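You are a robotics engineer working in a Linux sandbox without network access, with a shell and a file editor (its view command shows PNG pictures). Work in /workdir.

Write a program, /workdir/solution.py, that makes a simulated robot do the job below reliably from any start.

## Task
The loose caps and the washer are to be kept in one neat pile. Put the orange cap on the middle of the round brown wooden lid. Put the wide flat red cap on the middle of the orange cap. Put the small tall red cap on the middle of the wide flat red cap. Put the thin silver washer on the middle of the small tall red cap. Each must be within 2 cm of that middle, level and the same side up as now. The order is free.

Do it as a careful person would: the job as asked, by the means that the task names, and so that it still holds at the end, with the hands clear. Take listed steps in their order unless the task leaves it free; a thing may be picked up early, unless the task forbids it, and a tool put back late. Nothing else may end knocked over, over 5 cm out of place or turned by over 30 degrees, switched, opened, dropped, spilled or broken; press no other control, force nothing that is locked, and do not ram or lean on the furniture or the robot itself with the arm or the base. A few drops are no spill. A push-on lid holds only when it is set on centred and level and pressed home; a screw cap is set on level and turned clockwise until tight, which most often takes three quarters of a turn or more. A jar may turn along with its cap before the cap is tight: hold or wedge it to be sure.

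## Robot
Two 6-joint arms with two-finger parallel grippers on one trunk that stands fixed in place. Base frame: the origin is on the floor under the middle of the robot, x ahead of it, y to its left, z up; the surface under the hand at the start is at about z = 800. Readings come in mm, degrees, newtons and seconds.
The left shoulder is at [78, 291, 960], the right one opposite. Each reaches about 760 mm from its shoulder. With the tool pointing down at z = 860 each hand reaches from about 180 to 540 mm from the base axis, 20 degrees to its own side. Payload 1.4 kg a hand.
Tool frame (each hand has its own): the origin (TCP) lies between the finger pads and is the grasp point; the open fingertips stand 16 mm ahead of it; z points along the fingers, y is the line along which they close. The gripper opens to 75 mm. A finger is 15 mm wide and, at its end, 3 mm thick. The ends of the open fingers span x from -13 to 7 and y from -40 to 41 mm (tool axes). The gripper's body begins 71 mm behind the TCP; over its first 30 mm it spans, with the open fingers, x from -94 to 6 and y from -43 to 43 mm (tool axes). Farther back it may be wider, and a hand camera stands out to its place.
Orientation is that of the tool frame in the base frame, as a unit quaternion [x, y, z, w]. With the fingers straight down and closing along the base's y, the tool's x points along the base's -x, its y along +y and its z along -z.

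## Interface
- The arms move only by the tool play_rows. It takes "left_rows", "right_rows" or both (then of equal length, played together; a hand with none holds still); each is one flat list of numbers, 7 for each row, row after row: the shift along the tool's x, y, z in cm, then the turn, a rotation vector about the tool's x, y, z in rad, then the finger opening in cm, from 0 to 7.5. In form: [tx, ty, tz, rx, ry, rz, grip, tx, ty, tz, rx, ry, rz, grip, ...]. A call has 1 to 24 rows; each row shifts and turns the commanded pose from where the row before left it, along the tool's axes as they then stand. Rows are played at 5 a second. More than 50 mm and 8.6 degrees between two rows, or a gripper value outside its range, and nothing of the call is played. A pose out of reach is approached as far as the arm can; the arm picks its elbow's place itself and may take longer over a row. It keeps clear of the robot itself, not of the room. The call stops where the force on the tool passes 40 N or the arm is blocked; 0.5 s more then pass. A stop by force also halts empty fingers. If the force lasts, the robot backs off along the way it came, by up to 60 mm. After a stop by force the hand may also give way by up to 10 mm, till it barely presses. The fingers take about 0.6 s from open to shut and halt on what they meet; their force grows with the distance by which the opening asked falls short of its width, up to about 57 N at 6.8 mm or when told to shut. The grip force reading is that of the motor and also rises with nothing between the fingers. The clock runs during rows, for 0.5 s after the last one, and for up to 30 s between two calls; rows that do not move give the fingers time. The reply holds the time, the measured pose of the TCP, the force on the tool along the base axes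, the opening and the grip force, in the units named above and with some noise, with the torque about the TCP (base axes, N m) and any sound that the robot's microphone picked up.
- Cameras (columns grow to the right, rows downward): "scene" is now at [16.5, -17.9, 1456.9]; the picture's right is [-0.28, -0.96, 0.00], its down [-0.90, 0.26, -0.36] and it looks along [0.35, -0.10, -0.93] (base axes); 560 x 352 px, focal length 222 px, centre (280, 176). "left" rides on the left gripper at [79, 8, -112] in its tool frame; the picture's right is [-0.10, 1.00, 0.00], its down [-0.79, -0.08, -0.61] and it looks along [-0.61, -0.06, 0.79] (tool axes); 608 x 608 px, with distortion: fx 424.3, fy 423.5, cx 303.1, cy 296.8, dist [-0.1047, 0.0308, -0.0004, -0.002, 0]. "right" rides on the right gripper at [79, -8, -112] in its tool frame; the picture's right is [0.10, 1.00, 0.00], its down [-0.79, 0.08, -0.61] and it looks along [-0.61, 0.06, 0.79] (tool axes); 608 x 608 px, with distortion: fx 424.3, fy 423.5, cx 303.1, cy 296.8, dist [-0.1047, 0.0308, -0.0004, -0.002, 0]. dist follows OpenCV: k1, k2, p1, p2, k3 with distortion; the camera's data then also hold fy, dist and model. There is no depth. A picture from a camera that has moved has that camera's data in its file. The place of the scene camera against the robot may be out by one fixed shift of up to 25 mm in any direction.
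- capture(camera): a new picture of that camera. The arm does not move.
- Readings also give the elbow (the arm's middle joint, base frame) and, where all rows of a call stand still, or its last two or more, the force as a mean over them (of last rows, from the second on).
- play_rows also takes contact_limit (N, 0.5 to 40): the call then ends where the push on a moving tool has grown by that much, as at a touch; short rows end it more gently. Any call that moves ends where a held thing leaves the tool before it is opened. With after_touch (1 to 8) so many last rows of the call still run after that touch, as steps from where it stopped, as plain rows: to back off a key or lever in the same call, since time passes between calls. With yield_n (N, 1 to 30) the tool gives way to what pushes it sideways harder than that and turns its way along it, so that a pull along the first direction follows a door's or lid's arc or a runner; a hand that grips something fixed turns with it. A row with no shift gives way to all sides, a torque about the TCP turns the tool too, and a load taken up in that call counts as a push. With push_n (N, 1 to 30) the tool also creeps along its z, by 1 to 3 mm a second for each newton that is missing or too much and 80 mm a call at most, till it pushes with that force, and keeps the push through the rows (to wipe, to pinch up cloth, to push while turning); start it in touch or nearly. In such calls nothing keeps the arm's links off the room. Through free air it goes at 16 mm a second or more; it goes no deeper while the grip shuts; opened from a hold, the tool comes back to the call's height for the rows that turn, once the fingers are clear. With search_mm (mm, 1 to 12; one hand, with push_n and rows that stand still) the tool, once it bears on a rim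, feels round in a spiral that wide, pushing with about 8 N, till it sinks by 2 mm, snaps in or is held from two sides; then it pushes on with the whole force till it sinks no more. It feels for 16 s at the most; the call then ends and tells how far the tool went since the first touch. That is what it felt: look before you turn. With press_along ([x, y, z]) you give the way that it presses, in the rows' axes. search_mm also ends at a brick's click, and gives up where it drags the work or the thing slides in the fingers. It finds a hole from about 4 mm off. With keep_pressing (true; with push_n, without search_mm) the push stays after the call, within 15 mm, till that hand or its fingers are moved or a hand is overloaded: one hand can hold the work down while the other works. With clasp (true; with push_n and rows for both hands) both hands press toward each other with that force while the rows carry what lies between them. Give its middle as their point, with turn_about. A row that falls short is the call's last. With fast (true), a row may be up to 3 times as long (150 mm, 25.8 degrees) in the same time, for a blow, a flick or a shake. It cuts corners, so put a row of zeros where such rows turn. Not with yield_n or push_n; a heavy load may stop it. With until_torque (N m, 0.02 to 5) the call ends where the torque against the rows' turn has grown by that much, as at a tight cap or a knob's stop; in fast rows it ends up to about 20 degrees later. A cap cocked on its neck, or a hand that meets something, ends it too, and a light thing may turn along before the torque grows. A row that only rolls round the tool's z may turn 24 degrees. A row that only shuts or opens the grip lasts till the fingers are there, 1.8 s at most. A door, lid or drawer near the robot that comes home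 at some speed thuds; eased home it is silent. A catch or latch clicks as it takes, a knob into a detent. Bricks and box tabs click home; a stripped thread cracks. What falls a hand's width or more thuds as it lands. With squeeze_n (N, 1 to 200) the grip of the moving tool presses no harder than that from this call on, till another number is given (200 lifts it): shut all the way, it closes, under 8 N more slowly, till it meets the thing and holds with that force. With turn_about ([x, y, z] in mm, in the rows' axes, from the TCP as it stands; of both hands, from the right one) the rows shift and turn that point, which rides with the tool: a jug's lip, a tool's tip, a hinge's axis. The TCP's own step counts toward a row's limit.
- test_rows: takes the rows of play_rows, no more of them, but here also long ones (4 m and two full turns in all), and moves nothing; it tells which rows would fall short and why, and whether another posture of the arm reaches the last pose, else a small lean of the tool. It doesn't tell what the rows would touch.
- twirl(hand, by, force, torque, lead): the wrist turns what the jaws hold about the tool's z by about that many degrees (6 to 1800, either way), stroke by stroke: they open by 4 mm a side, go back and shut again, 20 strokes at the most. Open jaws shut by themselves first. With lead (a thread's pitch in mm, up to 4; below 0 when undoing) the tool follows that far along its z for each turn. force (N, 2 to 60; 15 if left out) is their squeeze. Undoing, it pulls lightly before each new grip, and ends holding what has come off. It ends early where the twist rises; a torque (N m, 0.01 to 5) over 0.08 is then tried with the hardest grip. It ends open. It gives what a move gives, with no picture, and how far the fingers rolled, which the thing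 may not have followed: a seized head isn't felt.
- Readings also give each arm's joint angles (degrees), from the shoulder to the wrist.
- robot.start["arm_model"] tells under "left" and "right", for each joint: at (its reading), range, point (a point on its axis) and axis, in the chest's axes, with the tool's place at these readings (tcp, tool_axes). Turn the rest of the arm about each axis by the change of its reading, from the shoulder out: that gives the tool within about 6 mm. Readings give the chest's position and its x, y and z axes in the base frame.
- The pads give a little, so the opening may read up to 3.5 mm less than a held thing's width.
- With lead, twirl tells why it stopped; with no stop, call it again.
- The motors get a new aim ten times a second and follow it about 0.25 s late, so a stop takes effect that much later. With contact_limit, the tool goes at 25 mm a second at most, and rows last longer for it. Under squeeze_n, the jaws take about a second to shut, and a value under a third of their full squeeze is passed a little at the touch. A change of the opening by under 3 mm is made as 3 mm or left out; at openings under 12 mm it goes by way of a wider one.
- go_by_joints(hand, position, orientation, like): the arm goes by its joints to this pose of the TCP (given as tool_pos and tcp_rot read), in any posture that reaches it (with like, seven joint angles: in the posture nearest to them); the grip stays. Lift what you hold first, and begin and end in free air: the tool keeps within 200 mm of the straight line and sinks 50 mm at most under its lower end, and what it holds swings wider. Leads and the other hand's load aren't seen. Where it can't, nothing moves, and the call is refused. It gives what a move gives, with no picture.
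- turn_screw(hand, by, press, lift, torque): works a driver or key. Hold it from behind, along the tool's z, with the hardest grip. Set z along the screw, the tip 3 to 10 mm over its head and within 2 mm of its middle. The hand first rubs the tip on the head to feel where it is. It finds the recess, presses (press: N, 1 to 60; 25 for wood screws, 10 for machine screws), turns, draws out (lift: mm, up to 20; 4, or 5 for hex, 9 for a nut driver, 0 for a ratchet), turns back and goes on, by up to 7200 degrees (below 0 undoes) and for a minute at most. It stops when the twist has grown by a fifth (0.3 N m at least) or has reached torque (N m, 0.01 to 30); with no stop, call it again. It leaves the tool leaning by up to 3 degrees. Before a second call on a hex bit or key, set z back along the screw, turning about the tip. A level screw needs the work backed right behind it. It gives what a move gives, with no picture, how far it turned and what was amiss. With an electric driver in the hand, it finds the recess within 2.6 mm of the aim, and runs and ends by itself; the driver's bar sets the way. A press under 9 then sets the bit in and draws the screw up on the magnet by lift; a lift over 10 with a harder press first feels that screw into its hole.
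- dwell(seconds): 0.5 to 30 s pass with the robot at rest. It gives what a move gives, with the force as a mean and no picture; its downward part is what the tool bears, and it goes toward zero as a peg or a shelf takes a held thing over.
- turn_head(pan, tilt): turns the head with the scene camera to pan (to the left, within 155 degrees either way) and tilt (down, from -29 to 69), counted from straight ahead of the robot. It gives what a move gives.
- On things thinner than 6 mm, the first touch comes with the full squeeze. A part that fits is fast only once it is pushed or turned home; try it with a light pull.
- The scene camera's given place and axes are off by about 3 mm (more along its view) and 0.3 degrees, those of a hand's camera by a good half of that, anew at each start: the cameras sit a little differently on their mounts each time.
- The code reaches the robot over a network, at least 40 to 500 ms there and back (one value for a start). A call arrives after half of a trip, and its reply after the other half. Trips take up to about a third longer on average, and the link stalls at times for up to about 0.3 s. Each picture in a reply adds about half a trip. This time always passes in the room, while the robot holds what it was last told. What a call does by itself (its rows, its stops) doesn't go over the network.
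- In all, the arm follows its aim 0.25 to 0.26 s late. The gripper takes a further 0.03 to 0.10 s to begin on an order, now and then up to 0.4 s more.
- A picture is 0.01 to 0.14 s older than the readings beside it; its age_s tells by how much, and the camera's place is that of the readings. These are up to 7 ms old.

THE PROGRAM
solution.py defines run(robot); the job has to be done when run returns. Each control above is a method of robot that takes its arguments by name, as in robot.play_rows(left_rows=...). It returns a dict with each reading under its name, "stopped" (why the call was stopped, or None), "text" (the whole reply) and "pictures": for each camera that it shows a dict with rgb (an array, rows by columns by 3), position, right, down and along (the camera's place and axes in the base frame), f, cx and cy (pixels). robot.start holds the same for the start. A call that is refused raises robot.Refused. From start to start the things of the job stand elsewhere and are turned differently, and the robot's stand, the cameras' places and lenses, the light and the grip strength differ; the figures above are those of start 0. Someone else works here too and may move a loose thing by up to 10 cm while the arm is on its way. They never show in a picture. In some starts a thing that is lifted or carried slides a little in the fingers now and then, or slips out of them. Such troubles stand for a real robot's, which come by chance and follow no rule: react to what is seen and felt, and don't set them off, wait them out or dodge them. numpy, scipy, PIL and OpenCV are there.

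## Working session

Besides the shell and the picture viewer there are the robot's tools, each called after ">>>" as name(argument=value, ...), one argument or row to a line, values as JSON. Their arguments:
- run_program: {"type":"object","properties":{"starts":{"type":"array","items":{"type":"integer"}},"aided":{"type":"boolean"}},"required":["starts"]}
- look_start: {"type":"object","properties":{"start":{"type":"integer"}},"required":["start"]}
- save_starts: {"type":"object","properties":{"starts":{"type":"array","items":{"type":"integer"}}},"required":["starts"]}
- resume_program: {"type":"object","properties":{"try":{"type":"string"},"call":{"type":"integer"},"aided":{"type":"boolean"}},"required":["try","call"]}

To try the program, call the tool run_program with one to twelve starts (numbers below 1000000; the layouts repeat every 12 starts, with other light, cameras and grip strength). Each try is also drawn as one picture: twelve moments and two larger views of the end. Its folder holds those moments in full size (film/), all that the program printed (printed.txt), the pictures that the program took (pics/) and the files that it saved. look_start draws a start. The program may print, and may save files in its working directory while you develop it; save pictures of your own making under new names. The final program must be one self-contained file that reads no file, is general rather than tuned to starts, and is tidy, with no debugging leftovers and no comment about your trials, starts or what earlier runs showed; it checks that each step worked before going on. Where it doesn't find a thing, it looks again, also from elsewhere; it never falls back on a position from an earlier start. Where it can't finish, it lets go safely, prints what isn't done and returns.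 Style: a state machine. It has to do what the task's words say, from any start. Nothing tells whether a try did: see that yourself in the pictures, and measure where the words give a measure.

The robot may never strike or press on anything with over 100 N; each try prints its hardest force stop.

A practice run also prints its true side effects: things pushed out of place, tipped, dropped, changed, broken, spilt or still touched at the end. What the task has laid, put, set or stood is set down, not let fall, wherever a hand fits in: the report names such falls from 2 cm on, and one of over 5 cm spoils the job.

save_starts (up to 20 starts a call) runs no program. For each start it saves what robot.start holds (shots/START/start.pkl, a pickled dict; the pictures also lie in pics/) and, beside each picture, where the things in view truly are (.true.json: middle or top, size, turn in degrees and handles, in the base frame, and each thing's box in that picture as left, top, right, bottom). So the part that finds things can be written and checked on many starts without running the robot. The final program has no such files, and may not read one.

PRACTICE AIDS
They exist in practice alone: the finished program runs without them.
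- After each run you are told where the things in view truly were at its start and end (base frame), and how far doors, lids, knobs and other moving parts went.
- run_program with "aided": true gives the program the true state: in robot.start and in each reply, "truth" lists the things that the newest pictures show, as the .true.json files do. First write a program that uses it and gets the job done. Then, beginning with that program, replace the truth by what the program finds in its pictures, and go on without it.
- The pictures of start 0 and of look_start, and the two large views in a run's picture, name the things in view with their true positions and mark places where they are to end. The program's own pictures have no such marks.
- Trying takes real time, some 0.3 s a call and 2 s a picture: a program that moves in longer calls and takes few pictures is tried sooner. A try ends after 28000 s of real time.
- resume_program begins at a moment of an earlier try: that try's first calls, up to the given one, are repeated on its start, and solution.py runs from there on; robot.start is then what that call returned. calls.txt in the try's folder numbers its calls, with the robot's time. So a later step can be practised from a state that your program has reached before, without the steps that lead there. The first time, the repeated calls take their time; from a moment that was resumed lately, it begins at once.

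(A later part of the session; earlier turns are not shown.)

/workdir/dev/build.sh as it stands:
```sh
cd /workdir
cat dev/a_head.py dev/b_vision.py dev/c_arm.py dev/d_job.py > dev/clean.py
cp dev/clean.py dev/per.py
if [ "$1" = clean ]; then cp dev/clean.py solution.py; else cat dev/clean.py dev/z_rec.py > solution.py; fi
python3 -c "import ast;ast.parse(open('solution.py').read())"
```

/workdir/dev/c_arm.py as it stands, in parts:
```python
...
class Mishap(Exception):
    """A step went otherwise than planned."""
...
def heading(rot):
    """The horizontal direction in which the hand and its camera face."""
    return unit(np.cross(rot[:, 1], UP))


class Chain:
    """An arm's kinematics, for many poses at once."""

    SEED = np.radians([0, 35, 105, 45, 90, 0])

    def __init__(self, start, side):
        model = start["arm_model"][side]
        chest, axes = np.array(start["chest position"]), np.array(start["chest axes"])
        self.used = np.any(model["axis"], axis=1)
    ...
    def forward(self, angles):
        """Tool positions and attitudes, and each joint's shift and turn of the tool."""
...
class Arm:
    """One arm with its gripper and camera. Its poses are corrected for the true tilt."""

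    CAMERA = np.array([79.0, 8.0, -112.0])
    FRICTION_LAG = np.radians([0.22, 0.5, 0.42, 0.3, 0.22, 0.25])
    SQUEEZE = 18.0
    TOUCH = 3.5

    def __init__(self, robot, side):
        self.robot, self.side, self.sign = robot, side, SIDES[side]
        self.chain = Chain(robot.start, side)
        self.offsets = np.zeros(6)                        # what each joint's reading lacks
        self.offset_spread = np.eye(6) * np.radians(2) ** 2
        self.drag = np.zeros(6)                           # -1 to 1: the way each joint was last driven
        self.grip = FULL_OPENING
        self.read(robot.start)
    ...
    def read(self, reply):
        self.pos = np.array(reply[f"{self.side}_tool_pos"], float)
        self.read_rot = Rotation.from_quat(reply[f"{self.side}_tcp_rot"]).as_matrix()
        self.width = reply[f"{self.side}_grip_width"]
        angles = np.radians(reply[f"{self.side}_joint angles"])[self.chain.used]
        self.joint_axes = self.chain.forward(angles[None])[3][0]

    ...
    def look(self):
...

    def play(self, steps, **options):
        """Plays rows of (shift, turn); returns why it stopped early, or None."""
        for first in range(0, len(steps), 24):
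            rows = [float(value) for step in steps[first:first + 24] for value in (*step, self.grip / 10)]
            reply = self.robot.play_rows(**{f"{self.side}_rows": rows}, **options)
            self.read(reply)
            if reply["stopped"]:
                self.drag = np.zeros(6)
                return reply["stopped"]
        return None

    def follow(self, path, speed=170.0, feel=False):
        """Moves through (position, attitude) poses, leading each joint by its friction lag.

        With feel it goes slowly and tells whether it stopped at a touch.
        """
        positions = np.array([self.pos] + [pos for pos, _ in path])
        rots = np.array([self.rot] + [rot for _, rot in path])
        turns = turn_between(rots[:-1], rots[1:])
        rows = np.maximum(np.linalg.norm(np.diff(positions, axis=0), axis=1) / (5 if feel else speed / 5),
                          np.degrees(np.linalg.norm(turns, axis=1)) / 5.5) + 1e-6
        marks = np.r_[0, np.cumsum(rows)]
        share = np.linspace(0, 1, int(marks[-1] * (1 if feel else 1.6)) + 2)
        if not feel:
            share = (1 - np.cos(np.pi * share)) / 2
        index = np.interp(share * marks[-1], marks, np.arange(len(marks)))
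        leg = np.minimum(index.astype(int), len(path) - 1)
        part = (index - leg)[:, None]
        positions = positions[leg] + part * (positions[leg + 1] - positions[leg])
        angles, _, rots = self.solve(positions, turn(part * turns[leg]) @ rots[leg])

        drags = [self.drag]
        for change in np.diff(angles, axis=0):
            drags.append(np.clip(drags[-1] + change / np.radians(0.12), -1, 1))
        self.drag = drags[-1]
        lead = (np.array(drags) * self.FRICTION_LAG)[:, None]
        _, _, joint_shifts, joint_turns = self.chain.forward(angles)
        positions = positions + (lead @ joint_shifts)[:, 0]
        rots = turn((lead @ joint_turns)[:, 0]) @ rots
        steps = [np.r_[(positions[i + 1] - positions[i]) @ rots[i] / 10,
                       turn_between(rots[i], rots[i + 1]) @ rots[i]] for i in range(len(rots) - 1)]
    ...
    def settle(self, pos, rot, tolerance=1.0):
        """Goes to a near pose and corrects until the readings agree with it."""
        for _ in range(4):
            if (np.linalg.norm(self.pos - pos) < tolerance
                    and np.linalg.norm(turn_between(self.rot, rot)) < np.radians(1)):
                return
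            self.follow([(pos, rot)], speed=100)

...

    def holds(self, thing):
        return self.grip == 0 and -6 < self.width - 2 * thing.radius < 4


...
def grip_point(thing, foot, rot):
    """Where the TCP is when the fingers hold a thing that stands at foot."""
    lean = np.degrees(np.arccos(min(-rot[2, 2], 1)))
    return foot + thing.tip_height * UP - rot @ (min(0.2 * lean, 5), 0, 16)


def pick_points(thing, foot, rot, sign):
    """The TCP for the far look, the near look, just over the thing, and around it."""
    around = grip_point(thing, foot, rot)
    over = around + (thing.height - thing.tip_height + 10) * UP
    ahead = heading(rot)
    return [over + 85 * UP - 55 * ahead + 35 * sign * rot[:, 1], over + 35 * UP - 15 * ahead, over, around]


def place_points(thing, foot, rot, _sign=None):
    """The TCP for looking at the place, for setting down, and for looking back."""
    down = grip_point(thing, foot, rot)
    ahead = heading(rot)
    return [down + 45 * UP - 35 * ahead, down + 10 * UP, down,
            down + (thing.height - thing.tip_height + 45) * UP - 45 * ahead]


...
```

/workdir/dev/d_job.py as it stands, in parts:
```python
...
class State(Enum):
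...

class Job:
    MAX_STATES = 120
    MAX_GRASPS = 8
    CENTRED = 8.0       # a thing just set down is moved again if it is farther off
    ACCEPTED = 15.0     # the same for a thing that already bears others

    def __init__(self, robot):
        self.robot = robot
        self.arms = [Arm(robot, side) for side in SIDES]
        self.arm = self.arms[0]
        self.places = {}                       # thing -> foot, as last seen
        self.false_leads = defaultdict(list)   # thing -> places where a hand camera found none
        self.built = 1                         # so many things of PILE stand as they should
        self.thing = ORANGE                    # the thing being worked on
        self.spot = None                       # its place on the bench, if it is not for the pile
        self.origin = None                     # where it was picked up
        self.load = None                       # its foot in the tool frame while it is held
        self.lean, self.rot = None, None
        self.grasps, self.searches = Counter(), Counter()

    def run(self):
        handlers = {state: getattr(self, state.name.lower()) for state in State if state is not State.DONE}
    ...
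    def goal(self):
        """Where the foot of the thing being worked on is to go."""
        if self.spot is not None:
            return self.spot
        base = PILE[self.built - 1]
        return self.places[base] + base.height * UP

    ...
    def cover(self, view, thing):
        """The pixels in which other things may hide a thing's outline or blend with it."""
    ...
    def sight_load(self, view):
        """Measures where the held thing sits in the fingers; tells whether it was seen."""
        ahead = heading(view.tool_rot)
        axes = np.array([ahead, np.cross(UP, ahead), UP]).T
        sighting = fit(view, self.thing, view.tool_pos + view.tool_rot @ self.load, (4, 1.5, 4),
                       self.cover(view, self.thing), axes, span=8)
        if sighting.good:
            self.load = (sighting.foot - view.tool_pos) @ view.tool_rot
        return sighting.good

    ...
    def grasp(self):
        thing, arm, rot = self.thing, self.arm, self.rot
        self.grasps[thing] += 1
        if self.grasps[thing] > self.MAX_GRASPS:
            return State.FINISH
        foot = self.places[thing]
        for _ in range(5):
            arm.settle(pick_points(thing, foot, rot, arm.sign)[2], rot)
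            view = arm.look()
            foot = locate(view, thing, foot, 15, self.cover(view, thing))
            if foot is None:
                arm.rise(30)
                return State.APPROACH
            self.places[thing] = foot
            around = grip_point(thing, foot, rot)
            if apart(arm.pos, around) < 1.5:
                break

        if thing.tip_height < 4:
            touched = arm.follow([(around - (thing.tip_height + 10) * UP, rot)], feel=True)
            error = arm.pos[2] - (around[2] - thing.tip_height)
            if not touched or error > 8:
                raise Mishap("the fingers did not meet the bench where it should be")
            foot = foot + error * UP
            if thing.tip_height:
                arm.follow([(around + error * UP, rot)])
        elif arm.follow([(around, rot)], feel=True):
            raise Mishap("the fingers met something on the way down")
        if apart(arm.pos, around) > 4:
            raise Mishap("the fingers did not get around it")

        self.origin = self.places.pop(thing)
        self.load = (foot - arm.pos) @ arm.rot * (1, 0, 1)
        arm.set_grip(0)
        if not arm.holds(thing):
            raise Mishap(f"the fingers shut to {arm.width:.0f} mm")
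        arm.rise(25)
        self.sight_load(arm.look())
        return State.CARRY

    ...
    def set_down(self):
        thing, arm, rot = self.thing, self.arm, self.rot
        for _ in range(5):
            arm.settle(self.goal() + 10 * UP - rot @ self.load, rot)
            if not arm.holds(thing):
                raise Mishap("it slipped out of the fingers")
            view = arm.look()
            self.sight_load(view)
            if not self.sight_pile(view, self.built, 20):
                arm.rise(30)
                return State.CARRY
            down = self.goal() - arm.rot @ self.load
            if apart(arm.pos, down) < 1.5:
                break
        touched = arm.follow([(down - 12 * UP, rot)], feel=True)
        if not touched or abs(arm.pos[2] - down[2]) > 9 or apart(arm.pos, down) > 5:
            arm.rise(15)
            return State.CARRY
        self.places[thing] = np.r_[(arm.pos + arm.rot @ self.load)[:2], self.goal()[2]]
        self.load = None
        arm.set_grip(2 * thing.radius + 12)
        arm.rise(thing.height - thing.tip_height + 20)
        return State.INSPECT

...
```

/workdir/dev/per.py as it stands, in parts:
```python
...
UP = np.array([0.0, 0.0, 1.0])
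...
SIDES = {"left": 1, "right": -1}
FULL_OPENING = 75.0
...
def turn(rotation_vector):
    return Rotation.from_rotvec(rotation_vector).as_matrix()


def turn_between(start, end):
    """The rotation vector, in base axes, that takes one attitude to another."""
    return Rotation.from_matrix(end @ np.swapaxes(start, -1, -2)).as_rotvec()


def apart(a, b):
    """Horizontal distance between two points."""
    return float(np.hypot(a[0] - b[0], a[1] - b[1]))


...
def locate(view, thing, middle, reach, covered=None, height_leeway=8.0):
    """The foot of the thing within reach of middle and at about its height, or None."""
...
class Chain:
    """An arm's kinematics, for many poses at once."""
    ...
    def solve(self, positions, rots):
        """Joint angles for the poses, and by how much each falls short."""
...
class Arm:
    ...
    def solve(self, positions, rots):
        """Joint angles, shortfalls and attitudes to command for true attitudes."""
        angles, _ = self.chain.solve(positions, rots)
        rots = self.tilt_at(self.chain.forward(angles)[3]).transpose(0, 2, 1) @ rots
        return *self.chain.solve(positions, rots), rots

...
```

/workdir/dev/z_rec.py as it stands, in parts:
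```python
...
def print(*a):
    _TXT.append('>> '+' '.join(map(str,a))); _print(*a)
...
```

```bash
cd /workdir; cat > dev/t8.py <<'E'
import sys,pickle; sys.path.insert(0,'dev')
from per import *
np.set_printoptions(suppress=True,linewidth=220,precision=2)
L=pickle.load(open(sys.argv[1]+'/log.pkl','rb')); s=L[0][2]
ch={h:Chain(s,h) for h in SIDES}
cmd={h:[np.array(s[h+'_tool_pos']),Rotation.from_quat(s[h+'_tcp_rot']).as_matrix()] for h in SIDES}
last={h:np.radians(s[h+'_joint angles'])[ch[h].used] for h in SIDES}
for i,(n,k,o) in enumerate(L):
    if n!='play_rows': continue
    h='left' if 'left_rows' in k else 'right'
    rows=np.reshape(k[h+'_rows'],(-1,7)); P=[];R=[]
    for r in rows:
        cmd[h][0]=cmd[h][0]+cmd[h][1]@r[:3]*10; cmd[h][1]=cmd[h][1]@turn(r[3:6]); P.append(cmd[h][0]);R.append(cmd[h][1])
    pos=np.array(o[h+'_tool_pos']); rot=Rotation.from_quat(o[h+'_tcp_rot']).as_matrix()
    q=ch[h].solve(np.array(P+[pos]),np.array(R+[rot]))[0]
    print(i,h[0],len(rows),'moved',np.degrees(q[-1]-last[h]).round(1),'lag',np.degrees(q[-2]-q[-1]),'dp',(cmd[h][0]-pos).round(1),'F',o[h+'_contact_force'],'STOP' if o['stopped'] else '')
    last[h]=q[-1]
    if o['stopped']: cmd[h]=[pos,rot]
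E
python3 dev/t8.py runs/005_start0
```

```text
1 l 13 moved [-61.3 -21.1  20.1 -13.2  -2.3 -36. ] lag [-0.1   0.16 -0.42 -0.45 -0.34 -0.01] dp [3.3 1.6 1.6] F [-2.2, -3.8, -3.9] 
2 r 15 moved [-65.1 -28.1  28.7 -14.6  -2.  -40. ] lag [-0.37  0.09 -0.24 -0.52 -0.49 -0.04] dp [ 2.5 -1.9  0.9] F [-1.7, 3.7, -1.4] 
5 r 18 moved [ 58.7  46.7 -46.7  -1.2   1.3   5.4] lag [ 0.11  0.63 -0.46  0.22 -0.33 -0.64] dp [ 0.2  1.5 -2.5] F [-5.6, -3.0, -2.0] 
7 r 5 moved [  6.   16.9 -17.    0.3   1.2   5. ] lag [ 0.29  0.76 -0.64  0.45  0.17  0.31] dp [-1.3  1.8 -3.5] F [-8.0, -5.0, -1.5] 
9 r 4 moved [-2.1  3.4  2.8 -5.9 -4.5 -1.6] lag [-0.07 -0.08  1.69 -1.45 -0.18  0.1 ] dp [-0.9 -0.5 -6.8] F [2.2, 2.5, 1.3] 
11 r 9 moved [ 0.1 -0.1  0.3 -0.5  0.1  0.2] lag [ -0.28   0.64   9.57 -10.35  -0.26   0.16] dp [ -1.   -2.4 -46.9] F [4.3, 2.4, 1.3] STOP
12 r 5 moved [  0.    0.3 -10.    9.5  -0.1  -0.2] lag [-0.03  1.57 -2.15  1.09  0.1   0.18] dp [ 1.6  0.4 -3.6] F [-13.1, -6.4, -4.0] 
13 r 4 moved [ -4.8 -16.8  20.3  -2.7  -1.   -3.8] lag [-0.2  -0.18 -1.13  0.51 -0.23 -0.4 ] dp [ 2.4 -0.3  6.5] F [6.3, 4.0, 2.3] 
15 r 4 moved [ 4.3 10.9 -9.6 -3.5  0.6  3.7] lag [ 0.23  1.69 -2.36  0.82  0.62  0.22] dp [ 3.5  2.3 -3.1] F [-11.7, -6.6, -3.3] 
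17 r 4 moved [ 0.4  5.1  0.4 -3.8  0.4  0.4] lag [ 0.31  1.34 -1.83  0.39  0.62  0.16] dp [ 3.   2.9 -2.9] F [-5.2, -4.4, -0.4] 
18 r 1 moved [ 0.1 -0.1 -0.1 -0.7  0.1  0. ] lag [ 0.29  0.13 -1.67  0.68  0.5   0.02] dp [3.  2.9 6.6] F [10.1, 4.1, 0.6] 
19 r 1 moved [-0.   0.1 -0.   1.  -0.2 -0.3] lag [ 0.23 -0.16 -1.13  0.62  0.33  0.12] dp [1.6 2.2 6.5] F [-1.4, -0.7, -2.0] 
20 r 1 moved [-0.  -0.1 -0.  -0.9  0.1  0.5] lag [ 0.23 -0.39 -0.91  0.22  0.42  0.03] dp [2.7 2.4 7.5] F [7.5, 4.1, 0.8] 
22 r 1 moved [ 0.1 -0.3  0.1  0.6  0.1 -0.2] lag [ 0.28 -0.46 -0.9   0.66  0.31 -0.45] dp [0.9 1.9 7.9] F [10.7, 4.5, 0.3] 
23 r 1 moved [-0.1 -0.5  0.8 -0.6 -0.2 -0.1] lag [ 0.36 -0.07 -1.67  0.69  0.18 -0.43] dp [2.6 4.1 8.3] F [-5.2, -2.8, -2.3] 
24 r 1 moved [ 0.3 -0.  -0.9  0.4  0.2  0. ] lag [ 0.2   1.38 -2.5   1.13  0.25 -0.29] dp [ 2.8  2.5 -0.2] F [-3.9, -3.1, -0.1] 
25 r 1 moved [-0.3  0.5 -0.5  0.5 -0.1  0.1] lag [ 0.01  1.3  -1.5   0.6   0.18 -0.25] dp [ 1.9  0.3 -4.1] F [-11.4, -5.6, -1.2] 
27 r 10 moved [ 0.1  0.3 -0.2  0.2  0.  -0. ] lag [-0.33  2.06  7.49 -9.56  0.17 -0.67] dp [  3.6  -2.5 -49.6] F [-3.2, -1.9, -1.8] STOP
28 r 5 moved [ -0.1   2.4 -14.3  12.   -0.    0. ] lag [ 0.14 -0.43  2.07 -1.27  0.01 -0.01] dp [-1.7  0.4 -5.6] F [-8.9, -5.1, -2.9] 
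29 r 4 moved [ -4.3 -18.5  24.7  -5.7  -1.1  -4.5] lag [-0.41 -1.28  1.24 -1.08 -0.29 -0.29] dp [ 1.2 -2.3  4.2] F [7.4, 4.2, 0.6] 
31 r 4 moved [ 3.8 10.8 -9.9 -2.7  0.7  3.7] lag [ 0.26  0.31  1.12 -1.42  0.53  0.66] dp [ 0.6  1.7 -7.4] F [-7.6, -3.9, -2.9] 
33 r 4 moved [ 0.6  3.4  3.8 -6.9  0.4  0.9] lag [ 0.31  1.    0.48 -0.53  0.45  0.47] dp [ -2.3   0.8 -10.6] F [-0.6, -0.8, 0.9] 
34 r 1 moved [ 0.   1.2 -2.3  1.7 -0.1 -0.2] lag [ 0.39  0.3   0.86 -0.97  0.38  0.18] dp [-1.4  2.1 -6.4] F [-13.6, -6.7, -2.4] 
36 r 9 moved [ 0.1  0.3 -0.7  0.7  0.  -0.1] lag [  0.43   0.93  10.03 -11.39   0.4    0.56] dp [ -2.5   2.  -51.2] F [-6.0, -3.4, -1.3] STOP
37 r 5 moved [ -0.    0.6 -10.5   9.6   0.1  -0. ] lag [ 0.04  1.03 -1.07  0.74 -0.07  0.04] dp [-0.5  0.4 -4. ] F [1.9, -0.3, 0.6] 
38 r 4 moved [ -4.2 -16.4  19.6  -2.4  -1.   -4.1] lag [-0.5  -1.15  0.81 -0.86 -0.58 -0.43] dp [ 1.8 -2.   5.2] F [7.4, 4.1, 1.9] 
40 r 4 moved [ 3.6  9.4 -6.8 -5.4  0.5  3.3] lag [ 0.17  0.73 -0.13 -0.42  0.16  0.54] dp [ 0.7  2.  -5.2] F [-7.4, -4.5, -0.8] 
42 r 4 moved [ 0.6  5.7 -0.9 -3.2  0.3  1.1] lag [ 0.23  0.98 -0.59 -0.26  0.13  0.33] dp [ 0.9  2.7 -5.4] F [-3.8, -3.3, 0.7] 
44 r 9 moved [-0.   0.4 -0.3  0.1 -0.1 -0. ] lag [ 0.36  2.04  7.28 -8.62  0.15 -0.19] dp [ -3.2   1.2 -48.7] F [0.5, 0.0, -0.3] STOP
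45 r 5 moved [-0.1 -0.3 -9.4  8.9 -0.  -0. ] lag [ 0.06  1.62 -1.62  1.21  0.05  0.05] dp [-0.8  0.  -6.6] F [-5.6, -3.7, -1.1] 
46 r 4 moved [ -4.4 -14.9  17.3  -0.2  -1.   -4.4] lag [-0.21 -0.55 -0.11  0.18 -0.23 -0.39] dp [ 0.3 -1.2  4.6] F [10.9, 5.4, 2.7] 
48 r 4 moved [ 3.9  9.4 -7.2 -5.1  1.   3.6] lag [ 0.31  1.55 -1.37  0.2   0.2   0.23] dp [ 1.7  3.5 -6.3] F [-4.8, -3.1, 0.0] 
50 r 4 moved [ 0.7  6.5 -2.2 -2.8  0.2  0.8] lag [ 0.19  0.99 -0.48 -0.14  0.13  0.11] dp [ 0.3  1.7 -6.1] F [-11.3, -6.4, -1.2] 
51 r 1 moved [-0.1 -0.3  1.2 -0.4 -0.  -0.1] lag [-0.09 -0.22  0.02 -0.08 -0.04 -0.2 ] dp [ 0.9 -0.4  1.8] F [5.8, 3.9, 0.8] 
52 r 1 moved [-0.2  0.1 -1.4  0.5 -0.1  0.1] lag [-0.1  -0.56  0.19 -0.37 -0.12 -0.45] dp [ 1.8 -0.   4. ] F [-4.3, -1.3, -2.4] 
53 r 1 moved [ 0.1 -0.2  1.1 -0.6 -0.  -0.5] lag [ 0.05 -0.77  0.99 -0.41 -0.05 -0.28] dp [-1.4 -0.4  1.9] F [9.3, 5.6, 1.2] 
55 r 8 moved [-0.   0.1  0.5 -0.  -0.   0.1] lag [-0.02  1.22  7.25 -8.39  0.06  0.43] dp [ -1.1  -0.7 -41.6] F [-2.5, -1.9, -0.6] STOP
56 r 5 moved [-0.2 -0.5 -8.   7.8  0.  -0.2] lag [ 0.18  1.7  -2.83  2.2   0.    0.19] dp [-1.3  1.3 -1.7] F [-12.1, -5.9, -4.8] 
57 r 4 moved [ -4.2 -15.1  14.6   0.9  -1.2  -4.2] lag [-0.23 -0.16 -0.8   1.46 -0.14  0.07] dp [-2.4 -2.6  4.5] F [9.0, 4.1, 2.0] 
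59 r 4 moved [ 3.9  9.5 -6.1 -4.9  0.9  3.9] lag [ 0.18  1.92 -2.15  1.24  0.52  0.73] dp [ 1.1  1.2 -6.1] F [-10.7, -6.8, -1.9] 
61 r 4 moved [ 0.5  6.2 -2.1 -3.1  0.7  0.9] lag [ 0.06  1.54 -1.29  0.81  0.1   0.44] dp [-0.6  0.3 -7.2] F [-8.6, -4.1, -0.5] 
62 r 1 moved [-0.  -0.2  1.5 -0.6 -0.6 -0.2] lag [-0.16  0.51 -1.36  1.13 -0.16 -0.15] dp [ 0.8 -0.8  1.8] F [10.9, 5.5, 1.0] 
63 r 1 moved [-0.2 -0.  -1.6  0.9  0.1 -0.1] lag [-0.13  0.48 -1.68  1.19  0.19 -0.12] dp [ 2.1 -0.9  3.5] F [-4.9, -1.8, -2.1] 
64 r 1 moved [ 0.2  0.1  1.4 -1.4  0.1  0. ] lag [ 0.07  0.27 -1.5   1.32  0.2  -0.03] dp [0.5 0.2 4.3] F [7.1, 4.1, 0.7] 
66 r 8 moved [-0.  -0.   0.1 -0.1 -0.  -0.2] lag [-0.11  2.02  5.2  -6.28  0.03  0.26] dp [ -1.1  -1.6 -39.5] F [4.8, 1.9, 1.5] STOP
67 r 5 moved [ 0.1 -0.  -9.3  8.6  0.2  0.1] lag [-0.07  1.27 -1.56  1.45 -0.22 -0.07] dp [-1.4 -0.8 -3.9] F [-6.8, -4.4, -1.9] 
68 r 4 moved [ -4.4 -15.3  16.3   0.6  -1.1  -4.2] lag [-0.63 -0.54 -0.39  1.03 -0.74 -0.52] dp [-1.2 -4.1  5.7] F [8.2, 4.5, 1.4] 
70 r 4 moved [ 3.5  9.9 -7.8 -4.1  0.5  3.5] lag [ 0.12  0.89 -0.52  0.17 -0.04  0.36] dp [-0.2  1.5 -4.9] F [-10.7, -6.2, -3.0] 
72 r 4 moved [ 0.9  4.5  2.2 -5.3  0.5  1. ] lag [-0.01  1.16 -1.15  0.46 -0.13  0.23] dp [ 0.9  1.  -4.4] F [-9.9, -6.0, -1.1] 
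73 r 1 moved [-0.2  0.8 -2.6  0.8 -0.1 -0.1] lag [-0.25  0.8  -0.68  0.7  -0.26 -0.16] dp [-0.3 -2.  -3.8] F [-12.9, -6.6, -2.4] 
74 r 1 moved [ 0.  -0.4  1.9 -1.1  0.  -0.1] lag [-0.12 -0.25 -0.56  0.87 -0.17 -0.31] dp [-0.3 -1.1  4.5] F [7.8, 3.8, 1.0] 
75 r 1 moved [ 0.2 -0.1 -2.   1.7  0.1 -0.1] lag [-0.17 -0.12 -0.28  0.58 -0.21 -0.17] dp [-0.4 -1.4  2.2] F [7.1, 3.5, -0.7] 
77 r 1 moved [-0.2 -0.2  2.5 -1.7 -0.   0.2] lag [-0.32  0.02 -0.81  0.97 -0.38  0.04] dp [ 0.4 -1.8  3.4] F [5.3, 2.7, 0.8] 
78 r 1 moved [ 0.1  0.2 -2.4  1.7 -0.3 -0. ] lag [-0.13  0.7  -0.76  0.89 -0.24 -0.04] dp [-1.2 -1.1 -2.6] F [-12.5, -6.2, -1.9] 
79 r 1 moved [ 0.1 -0.1  2.1 -1.6  0.4 -0. ] lag [-0.14  0.4  -1.02  1.12 -0.14 -0.01] dp [-0.4 -1.1  1.1] F [3.8, 1.3, -0.7] 
80 r 1 moved [-0.2  0.  -1.7  1.3 -0.3 -0.1] lag [-0.18  0.53 -1.43  1.28 -0.29  0.15] dp [ 0.2 -0.6  1.9] F [-0.8, -1.5, -0.5] 
82 r 9 moved [ 0.   0.   0.4 -0.4  0.1  0.1] lag [-0.27  2.17  7.06 -8.09 -0.1  -0.13] dp [ -1.6  -3.3 -48.8] F [2.6, 1.4, -0.3] STOP
83 r 5 moved [ -0.1   1.1 -12.   10.4  -0.1  -0.2] lag [ 0.06  0.45  0.54 -0.11  0.15  0.16] dp [-1.7 -0.7 -6.4] F [-12.3, -6.2, -3.4] 
84 r 4 moved [ -4.3 -16.6  21.   -2.9  -0.8  -3.9] lag [-0.39 -0.84  0.46 -0.11 -0.27 -0.51] dp [ 0.1 -2.9  4.2] F [9.8, 5.8, 2.6] 
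86 r 4 moved [ 3.8 10.5 -8.7 -3.4  0.6  3.1] lag [ 0.29  0.59  0.19 -0.73  0.42  0.56] dp [ 0.7  2.3 -5.5] F [-11.3, -6.2, -3.3] 
88 r 4 moved [ 0.7  5.3 -0.3 -4.   0.5  1. ] lag [ 0.29  0.54  0.28 -0.95  0.38  0.4 ] dp [ 0.8  2.5 -5.6] F [-6.8, -4.2, -0.1] 
90 r 9 moved [-0.1 -0.1  0.5 -0.7 -0.  -0. ] lag [ 0.4   1.97  7.74 -8.83  0.37  0.08] dp [ -4.    0.6 -50.1] F [4.6, 2.7, 1.1] STOP
91 r 5 moved [ -0.2   0.  -10.5   9.6  -0.1  -0.1] lag [ 0.18  1.37 -0.74  0.59  0.07  0.06] dp [-1.6  0.8 -8.4] F [0.5, -0.5, 0.2] 
92 r 4 moved [ -4.1 -15.3  18.7  -0.8  -1.   -4.4] lag [-0.24 -0.44  0.02 -0.06 -0.15 -0.24] dp [ 1.  -1.3  3.3] F [5.5, 3.2, 0.9] 
94 r 4 moved [ 3.9 10.  -8.2 -4.8  0.9  3.7] lag [ 0.16  1.54 -1.26  0.24  0.44  0.45] dp [ 2.   1.6 -6.9] F [-8.1, -4.7, -1.3] 
96 r 22 moved [-64.7 -61.7  58.8   5.1  -1.5  -9. ] lag [-0.24  0.21 -0.42 -0.07 -0.38 -0.44] dp [ 1.6 -1.4  1.3] F [0.6, 0.5, -1.6] 
```

```bash
cd /workdir; python3 - <<'E'
import pickle,numpy as np
np.set_printoptions(suppress=True,linewidth=220,precision=1)
for st in (2,4):
  L=pickle.load(open(f'runs/004_start{st}/log.pkl','rb'))
  for d in L:
    if d['kind']=='move' and d['tag'] not in('rand','','up'):
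        h=d['h']; r=d['read']; print(st,h[0],d['tag'],d['cmd'][0],np.array(r[h+'_tool_pos']),r[h+'_contact_force'],'STOP' if r['stopped'] else '')
E
```

```text
2 l down [420. 260. 850.] [422.4 259.8 855.7] [0.4, -0.8, 1.1] 
2 l step [420. 260. 835.] [420.8 259.8 839. ] [-3.0, 0.5, 2.1] 
2 l step [420. 260. 832.] [421.8 259.8 836.4] [-0.2, 0.5, 2.6] 
2 l step [420. 260. 829.] [421.8 259.4 833.2] [-0.5, 1.2, 2.9] 
2 l step [420. 260. 826.] [421.8 259.8 829.9] [0.7, -0.5, 1.8] 
2 l step [420. 260. 823.] [421.8 259.6 826.9] [0.0, 0.1, 3.3] 
2 l step [420. 260. 820.] [420.8 259.6 823.4] [-0.1, 0.6, 2.2] 
2 l step [420. 260. 817.] [421.8 259.8 820.9] [0.2, -0.1, 1.4] 
2 l step [420. 260. 814.] [421.6 259.6 818.1] [0.6, 0.6, 2.3] 
2 l step [420. 260. 811.] [421.9 259.7 817.6] [0.9, 0.5, 4.5] 
2 l step [420. 260. 808.] [421.9 259.6 817.6] [-0.2, 0.3, 6.2] 
2 l step [420. 260. 805.] [421.9 259.7 817.3] [-1.6, 0.4, 8.9] 
2 l step [420. 260. 802.] [422.  259.7 817.2] [-0.7, 0.2, 9.6] 
2 l step [420. 260. 799.] [422.  259.4 816.9] [0.3, 0.4, 12.3] 
2 l step [420. 260. 796.] [422.  259.3 816.7] [-0.6, 0.5, 13.7] 
2 l down [420. 260. 835.] [422.3 259.6 839.2] [-0.1, -1.0, 2.3] 
2 l lim2/5 [420. 260. 790.] [421.2 259.9 818.2] [3.2, -0.2, 1.4] STOP
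2 l down [420. 260. 835.] [420.4 259.7 839.1] [0.5, 1.1, 2.6] 
2 l lim4/5 [420. 260. 790.] [419.6 260.5 818.1] [-2.7, -0.5, -0.4] STOP
2 l down [420. 260. 835.] [421.2 259.4 840.2] [0.8, 0.9, 2.6] 
2 l lim4/2 [420. 260. 790.] [421.1 259.5 818.1] [2.5, -0.3, 0.3] STOP
2 l down [420. 260. 835.] [420.  259.8 839.9] [0.1, -0.1, 2.7] 
2 l lim7/5 [420. 260. 790.] [417.6 260.3 817.9] [1.1, 0.4, 2.0] STOP
2 r down [ 300. -330.  850.] [ 298.6 -328.7  852.2] [1.3, 0.3, 2.2] 
2 r step [ 300. -330.  835.] [ 297.8 -329.4  837.3] [-1.4, 1.2, 2.3] 
2 r step [ 300. -330.  832.] [ 298.1 -329.2  834.6] [0.0, 0.5, 3.3] 
2 r step [ 300. -330.  829.] [ 297.5 -328.9  831.3] [0.5, -0.1, 1.1] 
2 r step [ 300. -330.  826.] [ 297.8 -329.   828.4] [-0.2, -0.3, 2.1] 
2 r step [ 300. -330.  823.] [ 297.4 -329.1  824.5] [-0.6, 0.8, 1.4] 
2 r step [ 300. -330.  820.] [ 298.5 -328.7  822.4] [0.2, 0.4, 1.3] 
2 r step [ 300. -330.  817.] [ 298.6 -329.1  819.7] [1.6, 0.4, 1.6] 
2 r step [ 300. -330.  814.] [ 298.2 -329.1  815.9] [0.2, 0.0, 1.6] 
2 r step [ 300. -330.  811.] [ 298.9 -329.   815.1] [-0.2, 0.3, 5.9] 
2 r step [ 300. -330.  808.] [ 298.6 -329.9  814.8] [-1.7, 1.0, 7.5] 
2 r step [ 300. -330.  805.] [ 298.7 -329.6  814.5] [0.0, 0.7, 8.5] 
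2 r step [ 300. -330.  802.] [ 298.7 -329.6  814.3] [-0.6, 0.1, 11.2] 
2 r step [ 300. -330.  799.] [ 298.9 -329.6  814. ] [-1.8, 0.7, 14.0] 
2 r step [ 300. -330.  796.] [ 298.9 -329.6  813.7] [-1.6, 0.0, 16.7] 
2 r down [ 300. -330.  835.] [ 298.6 -329.7  837.8] [1.7, 0.6, 2.6] 
2 r lim2/5 [ 300. -330.  790.] [ 296.3 -329.2  834.9] [3.2, 0.2, -1.1] STOP
2 r down [ 300. -330.  835.] [ 301.7 -329.9  839.4] [-0.4, 0.0, 3.2] 
2 r lim4/5 [ 300. -330.  790.] [ 299.7 -329.5  816.6] [-2.0, 0.3, 1.8] STOP
2 r down [ 300. -330.  835.] [ 303.4 -330.5  835.5] [0.1, -0.4, 1.4] 
2 r lim4/2 [ 300. -330.  790.] [ 302.4 -330.1  815.4] [0.8, 0.5, 0.2] STOP
2 r down [ 300. -330.  835.] [ 301.  -329.8  837.5] [0.4, 0.2, 2.6] 
2 r lim7/5 [ 300. -330.  790.] [ 298.9 -329.8  815.9] [-0.4, 0.1, 0.3] STOP
4 l down [420. 260. 850.] [420.6 260.9 854.3] [1.0, 0.0, 2.4] 
4 l step [420. 260. 835.] [421.  260.3 837.4] [1.2, 0.0, 2.4] 
4 l step [420. 260. 832.] [422.  260.8 836. ] [0.2, 0.4, 2.4] 
4 l step [420. 260. 829.] [422.2 260.9 832.5] [-0.8, 0.5, 2.8] 
4 l step [420. 260. 826.] [422.  260.4 829.8] [-2.7, 1.3, 1.7] 
4 l step [420. 260. 823.] [421.7 260.4 825.9] [0.7, 0.0, 3.1] 
4 l step [420. 260. 820.] [421.4 260.2 823.1] [0.4, -0.1, 2.2] 
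4 l step [420. 260. 817.] [422.6 260.  819.9] [0.0, 0.3, 2.2] 
4 l step [420. 260. 814.] [422.2 260.  817.1] [0.4, -0.1, 1.9] 
4 l step [420. 260. 811.] [422.6 260.  814.2] [0.3, 0.7, 1.5] 
4 l step [420. 260. 808.] [422.1 259.9 812.3] [0.3, 0.3, 1.6] 
4 l step [420. 260. 805.] [422.8 260.1 811.7] [1.8, 0.2, 3.8] 
4 l step [420. 260. 802.] [422.7 259.7 811.6] [1.6, 1.0, 6.8] 
4 l step [420. 260. 799.] [422.7 259.7 811.6] [2.6, 1.2, 9.2] 
4 l step [420. 260. 796.] [422.7 259.6 811.6] [0.1, 0.8, 11.3] 
4 l down [420. 260. 835.] [422.5 259.9 841.4] [-0.6, 0.2, 2.2] 
4 l lim2/5 [420. 260. 790.] [421.8 260.3 811.7] [3.4, -0.8, 0.5] STOP
4 l down [420. 260. 835.] [420.1 257.6 841.6] [0.4, 1.0, 1.9] 
4 l lim4/5 [420. 260. 790.] [419.2 258.1 811.5] [0.8, -0.6, 0.4] STOP
4 l down [420. 260. 835.] [422.4 258.1 840.2] [0.1, 0.0, 1.2] 
4 l lim4/2 [420. 260. 790.] [422.8 258.6 811.7] [-0.8, 0.7, -0.6] STOP
4 l down [420. 260. 835.] [421.3 260.5 840.2] [-0.7, 0.0, 2.5] 
4 l lim7/5 [420. 260. 790.] [418.1 260.8 811.3] [-2.6, 0.2, 0.4] STOP
4 r down [ 300. -330.  850.] [ 300.  -330.3  848.5] [1.1, 0.6, 2.6] 
4 r step [ 300. -330.  835.] [ 298.9 -330.5  834.9] [-0.6, 1.2, 3.3] 
4 r step [ 300. -330.  832.] [ 299.1 -330.5  832.1] [0.1, 0.5, 1.8] 
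4 r step [ 300. -330.  829.] [ 299.4 -330.7  830. ] [-1.0, 0.3, 1.5] 
4 r step [ 300. -330.  826.] [ 298.3 -330.3  826. ] [0.4, 0.0, 2.0] 
4 r step [ 300. -330.  823.] [ 298.8 -330.5  823.2] [-0.5, -0.1, 1.8] 
4 r step [ 300. -330.  820.] [ 299.  -330.4  820.8] [-0.4, 0.6, 2.1] 
4 r step [ 300. -330.  817.] [ 297.6 -330.7  818.2] [0.2, 0.0, 1.7] 
4 r step [ 300. -330.  814.] [ 297.9 -330.5  815.8] [0.7, 0.0, 2.6] 
4 r step [ 300. -330.  811.] [ 298.1 -330.6  815.6] [0.1, 0.3, 4.8] 
4 r step [ 300. -330.  808.] [ 298.1 -330.6  815.4] [-1.8, 0.1, 7.6] 
4 r step [ 300. -330.  805.] [ 298.2 -330.4  815.1] [-1.3, -0.4, 9.9] 
4 r step [ 300. -330.  802.] [ 298.1 -330.7  814.9] [-1.3, 0.0, 11.9] 
4 r step [ 300. -330.  799.] [ 298.2 -330.6  814.6] [-3.0, -0.3, 15.2] 
4 r step [ 300. -330.  796.] [ 298.1 -330.5  814.5] [-0.4, -0.5, 17.7] 
4 r down [ 300. -330.  835.] [ 299.6 -330.7  836.3] [0.1, 0.0, 2.8] 
4 r lim2/5 [ 300. -330.  790.] [ 299.  -331.1  816.2] [-0.9, 0.3, 0.6] STOP
4 r down [ 300. -330.  835.] [ 303.3 -332.1  836.7] [-0.3, 1.5, 3.5] 
4 r lim4/5 [ 300. -330.  790.] [ 303.3 -331.1  816.1] [1.3, -0.8, 0.6] STOP
4 r down [ 300. -330.  835.] [ 298.8 -330.6  837.5] [0.2, 0.7, 2.1] 
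4 r lim4/2 [ 300. -330.  790.] [ 299.4 -330.8  816. ] [2.5, -0.9, 1.4] STOP
4 r down [ 300. -330.  835.] [ 300.6 -330.3  836.6] [-1.8, -0.2, 3.4] 
4 r lim7/5 [ 300. -330.  790.] [ 297.2 -330.   815.9] [-2.4, 0.3, 1.7] STOP
```

```bash
cd /workdir; python3 - <<'E'
import re
s=open('dev/c_arm.py').read()
a=s.index('    def play(self, steps'); b=s.index('    def holds(self')
s=s[:a]+'''    def play(self, steps, **options):
        """Plays rows of (shift in cm, turn), both along the tool's axes."""
        for first in range(0, len(steps), 24):
            rows = [float(value) for step in steps[first:first + 24] for value in (*step, self.grip / 10)]
            reply = self.robot.play_rows(**{f"{self.side}_rows": rows}, **options)
            self.read(reply)
            if reply["stopped"]:
                self.drag = np.zeros(6)
                raise Mishap(f"the {self.side} arm was stopped")

    def follow(self, path, speed=170.0):
        """Moves through (position, attitude) poses, leading each joint by its friction lag."""
        positions = np.array([self.pos] + [pos for pos, _ in path])
        rots = np.array([self.rot] + [rot for _, rot in path])
        turns = turn_between(rots[:-1], rots[1:])
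        rows = np.maximum(np.linalg.norm(np.diff(positions, axis=0), axis=1) / (speed / 5),
                          np.degrees(np.linalg.norm(turns, axis=1)) / 5.5) + 1e-6
        marks = np.r_[0, np.cumsum(rows)]
        share = (1 - np.cos(np.linspace(0, np.pi, int(1.6 * marks[-1]) + 2))) / 2
        index = np.interp(share * marks[-1], marks, np.arange(len(marks)))
        leg = np.minimum(index.astype(int), len(path) - 1)
        part = (index - leg)[:, None]
        positions = positions[leg] + part * (positions[leg + 1] - positions[leg])
        angles, _, rots = self.solve(positions, turn(part * turns[leg]) @ rots[leg])

        drags = [self.drag]
        for change in np.diff(angles, axis=0):
            drags.append(np.clip(drags[-1] + change / np.radians(0.12), -1, 1))
        self.drag = drags[-1]
        lead = (np.array(drags) * self.FRICTION_LAG)[:, None]
        _, _, joint_shifts, joint_turns = self.chain.forward(angles)
        positions = positions + (lead @ joint_shifts)[:, 0]
        rots = turn((lead @ joint_turns)[:, 0]) @ rots
        self.play([np.r_[(positions[i + 1] - positions[i]) @ rots[i] / 10,
                         turn_between(rots[i], rots[i + 1]) @ rots[i]] for i in range(len(rots) - 1)])

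    def rise(self, by, speed=80.0):
        self.follow([(self.pos + by * UP, self.rot)], speed)

    def ease(self, by):
        """Takes back a push that goes so many millimetres beyond a touch."""
        self.play([np.r_[by * UP @ self.read_rot / 10, np.zeros(3)]])

    def feel_down(self, lowest):
        """Lowers the hand in short steps till it stalls; tells whether it did above lowest.

        The joints' friction drowns the force reading, so the travel tells of the touch.
        """
        aim = self.pos[2]
        while self.pos[2] > lowest and aim > lowest - 15:
            before = self.pos[2]
            self.rise(-self.FEELING_STEP)
            aim -= self.FEELING_STEP
            if before - self.pos[2] < 0.35 * self.FEELING_STEP and self.pos[2] - aim > 3.5:
                self.ease(self.pos[2] - aim)
                return True
        return False

    def set_grip(self, opening):
        """Opens the fingers to a width, or with 0 shuts them on a thing."""
        self.grip = min(opening, FULL_OPENING)
        self.play([np.zeros(6)] * 4, squeeze_n=self.SQUEEZE)

'''+s[b:]
s=s.replace("    TOUCH = 3.5\n","    FEELING_STEP = 4.0\n")
s=s.replace('''class Chain:''','''def level_axes(rot):
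    """Columns: ahead of the hand, across it (the fingers close this way) and up."""
    return np.array([heading(rot), np.cross(UP, heading(rot)), UP]).T


class Chain:''')
s=s.replace("down + 10 * UP, down,","down + 14 * UP, down,")
open('dev/c_arm.py','w').write(s)

s=open('dev/d_job.py').read()
a=s.index('        foot = self.places[thing]\n        for _ in range(5):'); b=s.index('        self.origin = self.places.pop')
s=s[:a]+'''        foot = self.places[thing]
        for _ in range(5):
            arm.follow([(pick_points(thing, foot, rot, arm.sign)[2], rot)], speed=80)
            view = arm.look()
            foot = locate(view, thing, foot, 15, self.cover(view, thing))
            if foot is None:
                arm.rise(30)
                return State.APPROACH
            self.places[thing] = foot
            around = grip_point(thing, foot, rot)
            if lined_up(arm, around):
                break

        astride = around + max(thing.height - thing.tip_height - 10, 0) * UP
        if thing.tip_height < 4:
            arm.follow([(around + 6 * UP, rot)], speed=50)
            touched = arm.feel_down(around[2] - thing.tip_height - 12)
            error = arm.pos[2] - (around[2] - thing.tip_height)
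            if not touched or error > 7:
                raise Mishap("the fingers did not meet the bench where it should be")
            foot = foot + error * UP
            if thing.tip_height:
                arm.rise(thing.tip_height)
        else:
            arm.follow([(astride, rot)], speed=50)
            if arm.pos[2] > astride[2] + 6:
                raise Mishap("the fingers met something on the way down")
            arm.follow([(around, rot)], speed=50)
        if apart(arm.pos, around) > 5:
            raise Mishap("the fingers did not get around it")

'''+s[b:]
s=s.replace("arm.settle(self.goal() + 10 * UP - rot @ self.load, rot)","arm.follow([(self.goal() + 14 * UP - rot @ self.load, rot)], speed=80)")
s=s.replace('''            if apart(arm.pos, down) < 1.5:
                break
        touched = arm.follow([(down - 12 * UP, rot)], feel=True)
''','''            if lined_up(arm, down):
                break
        arm.follow([(down + 4 * UP, rot)], speed=50)
        touched = arm.feel_down(down[2] - 10)
''')
s=s.replace('''        self.load = None
        arm.set_grip(2 * thing.radius + 12)
''','''        self.load = None
        if not thing.tip_height:
            arm.rise(1.5)
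        arm.set_grip(2 * thing.radius + 12)
''')
s=s.replace('''        ahead = heading(view.tool_rot)
        axes = np.array([ahead, np.cross(UP, ahead), UP]).T
''','''        axes = level_axes(view.tool_rot)
''')
s=s.replace('''class Job:''','''def lined_up(arm, point):
    """Whether the hand is near enough over a point to go straight down to it."""
    ahead, across, _ = np.abs((point - arm.pos) @ level_axes(arm.rot))
    return ahead < 4 and across < 2


class Job:''')
open('dev/d_job.py','w').write(s)
E
sh dev/build.sh
```

```text
(no output)
```

>>> run_program(
  starts=[0],
  aided=true,
)

```text
start 0: the program ran to its end; ended at 82 s after 48 calls; force stops 0; side effects: oil tin/cap was dropped, not set down; picture: runs/006_start0/film.png
truly, at the start (base frame, mm): lid middle [500.0, -50.0, 823.0], turned -90.0 degrees; wooden lid middle [315.0, 65.0, 819.0], turned 80.0 degrees; tin cap middle [440.0, 200.0, 806.0], turned -90.0 degrees; lid middle [480.0, 90.0, 811.0], turned -90.0 degrees; washer middle [342.0, -246.0, 801.0], turned 25.0 degrees; brake pad middle [538.0, -355.0, 806.0], turned -120.0 degrees; screwdriver middle [581.0, -216.0, 810.0], turned 150.0 degrees; oily cotton waste middle [639.0, 273.0, 819.0]; flanged cup middle [711.0, -65.0, 905.0], turned -82.0 degrees; valve body middle [711.0, -65.0, 841.0], turned -70.0 degrees
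truly, at the end (base frame, mm): lid middle [313.0, 65.0, 861.0], turned -65.0 degrees; wooden lid middle [315.0, 65.0, 819.0], turned 80.0 degrees; tin cap middle [246.0, 143.0, 806.0], turned -156.0 degrees; lid middle [480.0, 90.0, 811.0], turned -90.0 degrees; washer middle [342.0, -246.0, 801.0], turned 25.0 degrees; wire brush middle [515.0, -550.0, 820.0], turned -86.0 degrees; brake pad middle [538.0, -355.0, 806.0], turned -120.0 degrees; degreaser spray trigger middle [527.0, -716.0, 1025.0], turned to -0.0 degrees (shut 0.0, open 20.0); pale cotton waste middle [616.0, 474.0, 825.0]; nut middle [614.0, -565.0, 818.0], turned -50.0 degrees; degreaser spray middle [540.0, -750.0, 935.0], turned -70.0 degrees; oily cotton waste middle [639.0, 273.0, 819.0]
truly, parts that move: degreaser spray trigger turns from 0 (shut) to 20 (open) degrees: -0 at the start, -0 to -0 on the way, -0 at the end
orange cap: set down 2.9 mm from the middle of the wooden lid
wide flat red cap: the pile is not in sight
Not done: the wide flat red cap is not on the orange cap.
Not done: the small tall red cap is not on the wide flat red cap.
Not done: the washer is not on the small tall red cap.
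```

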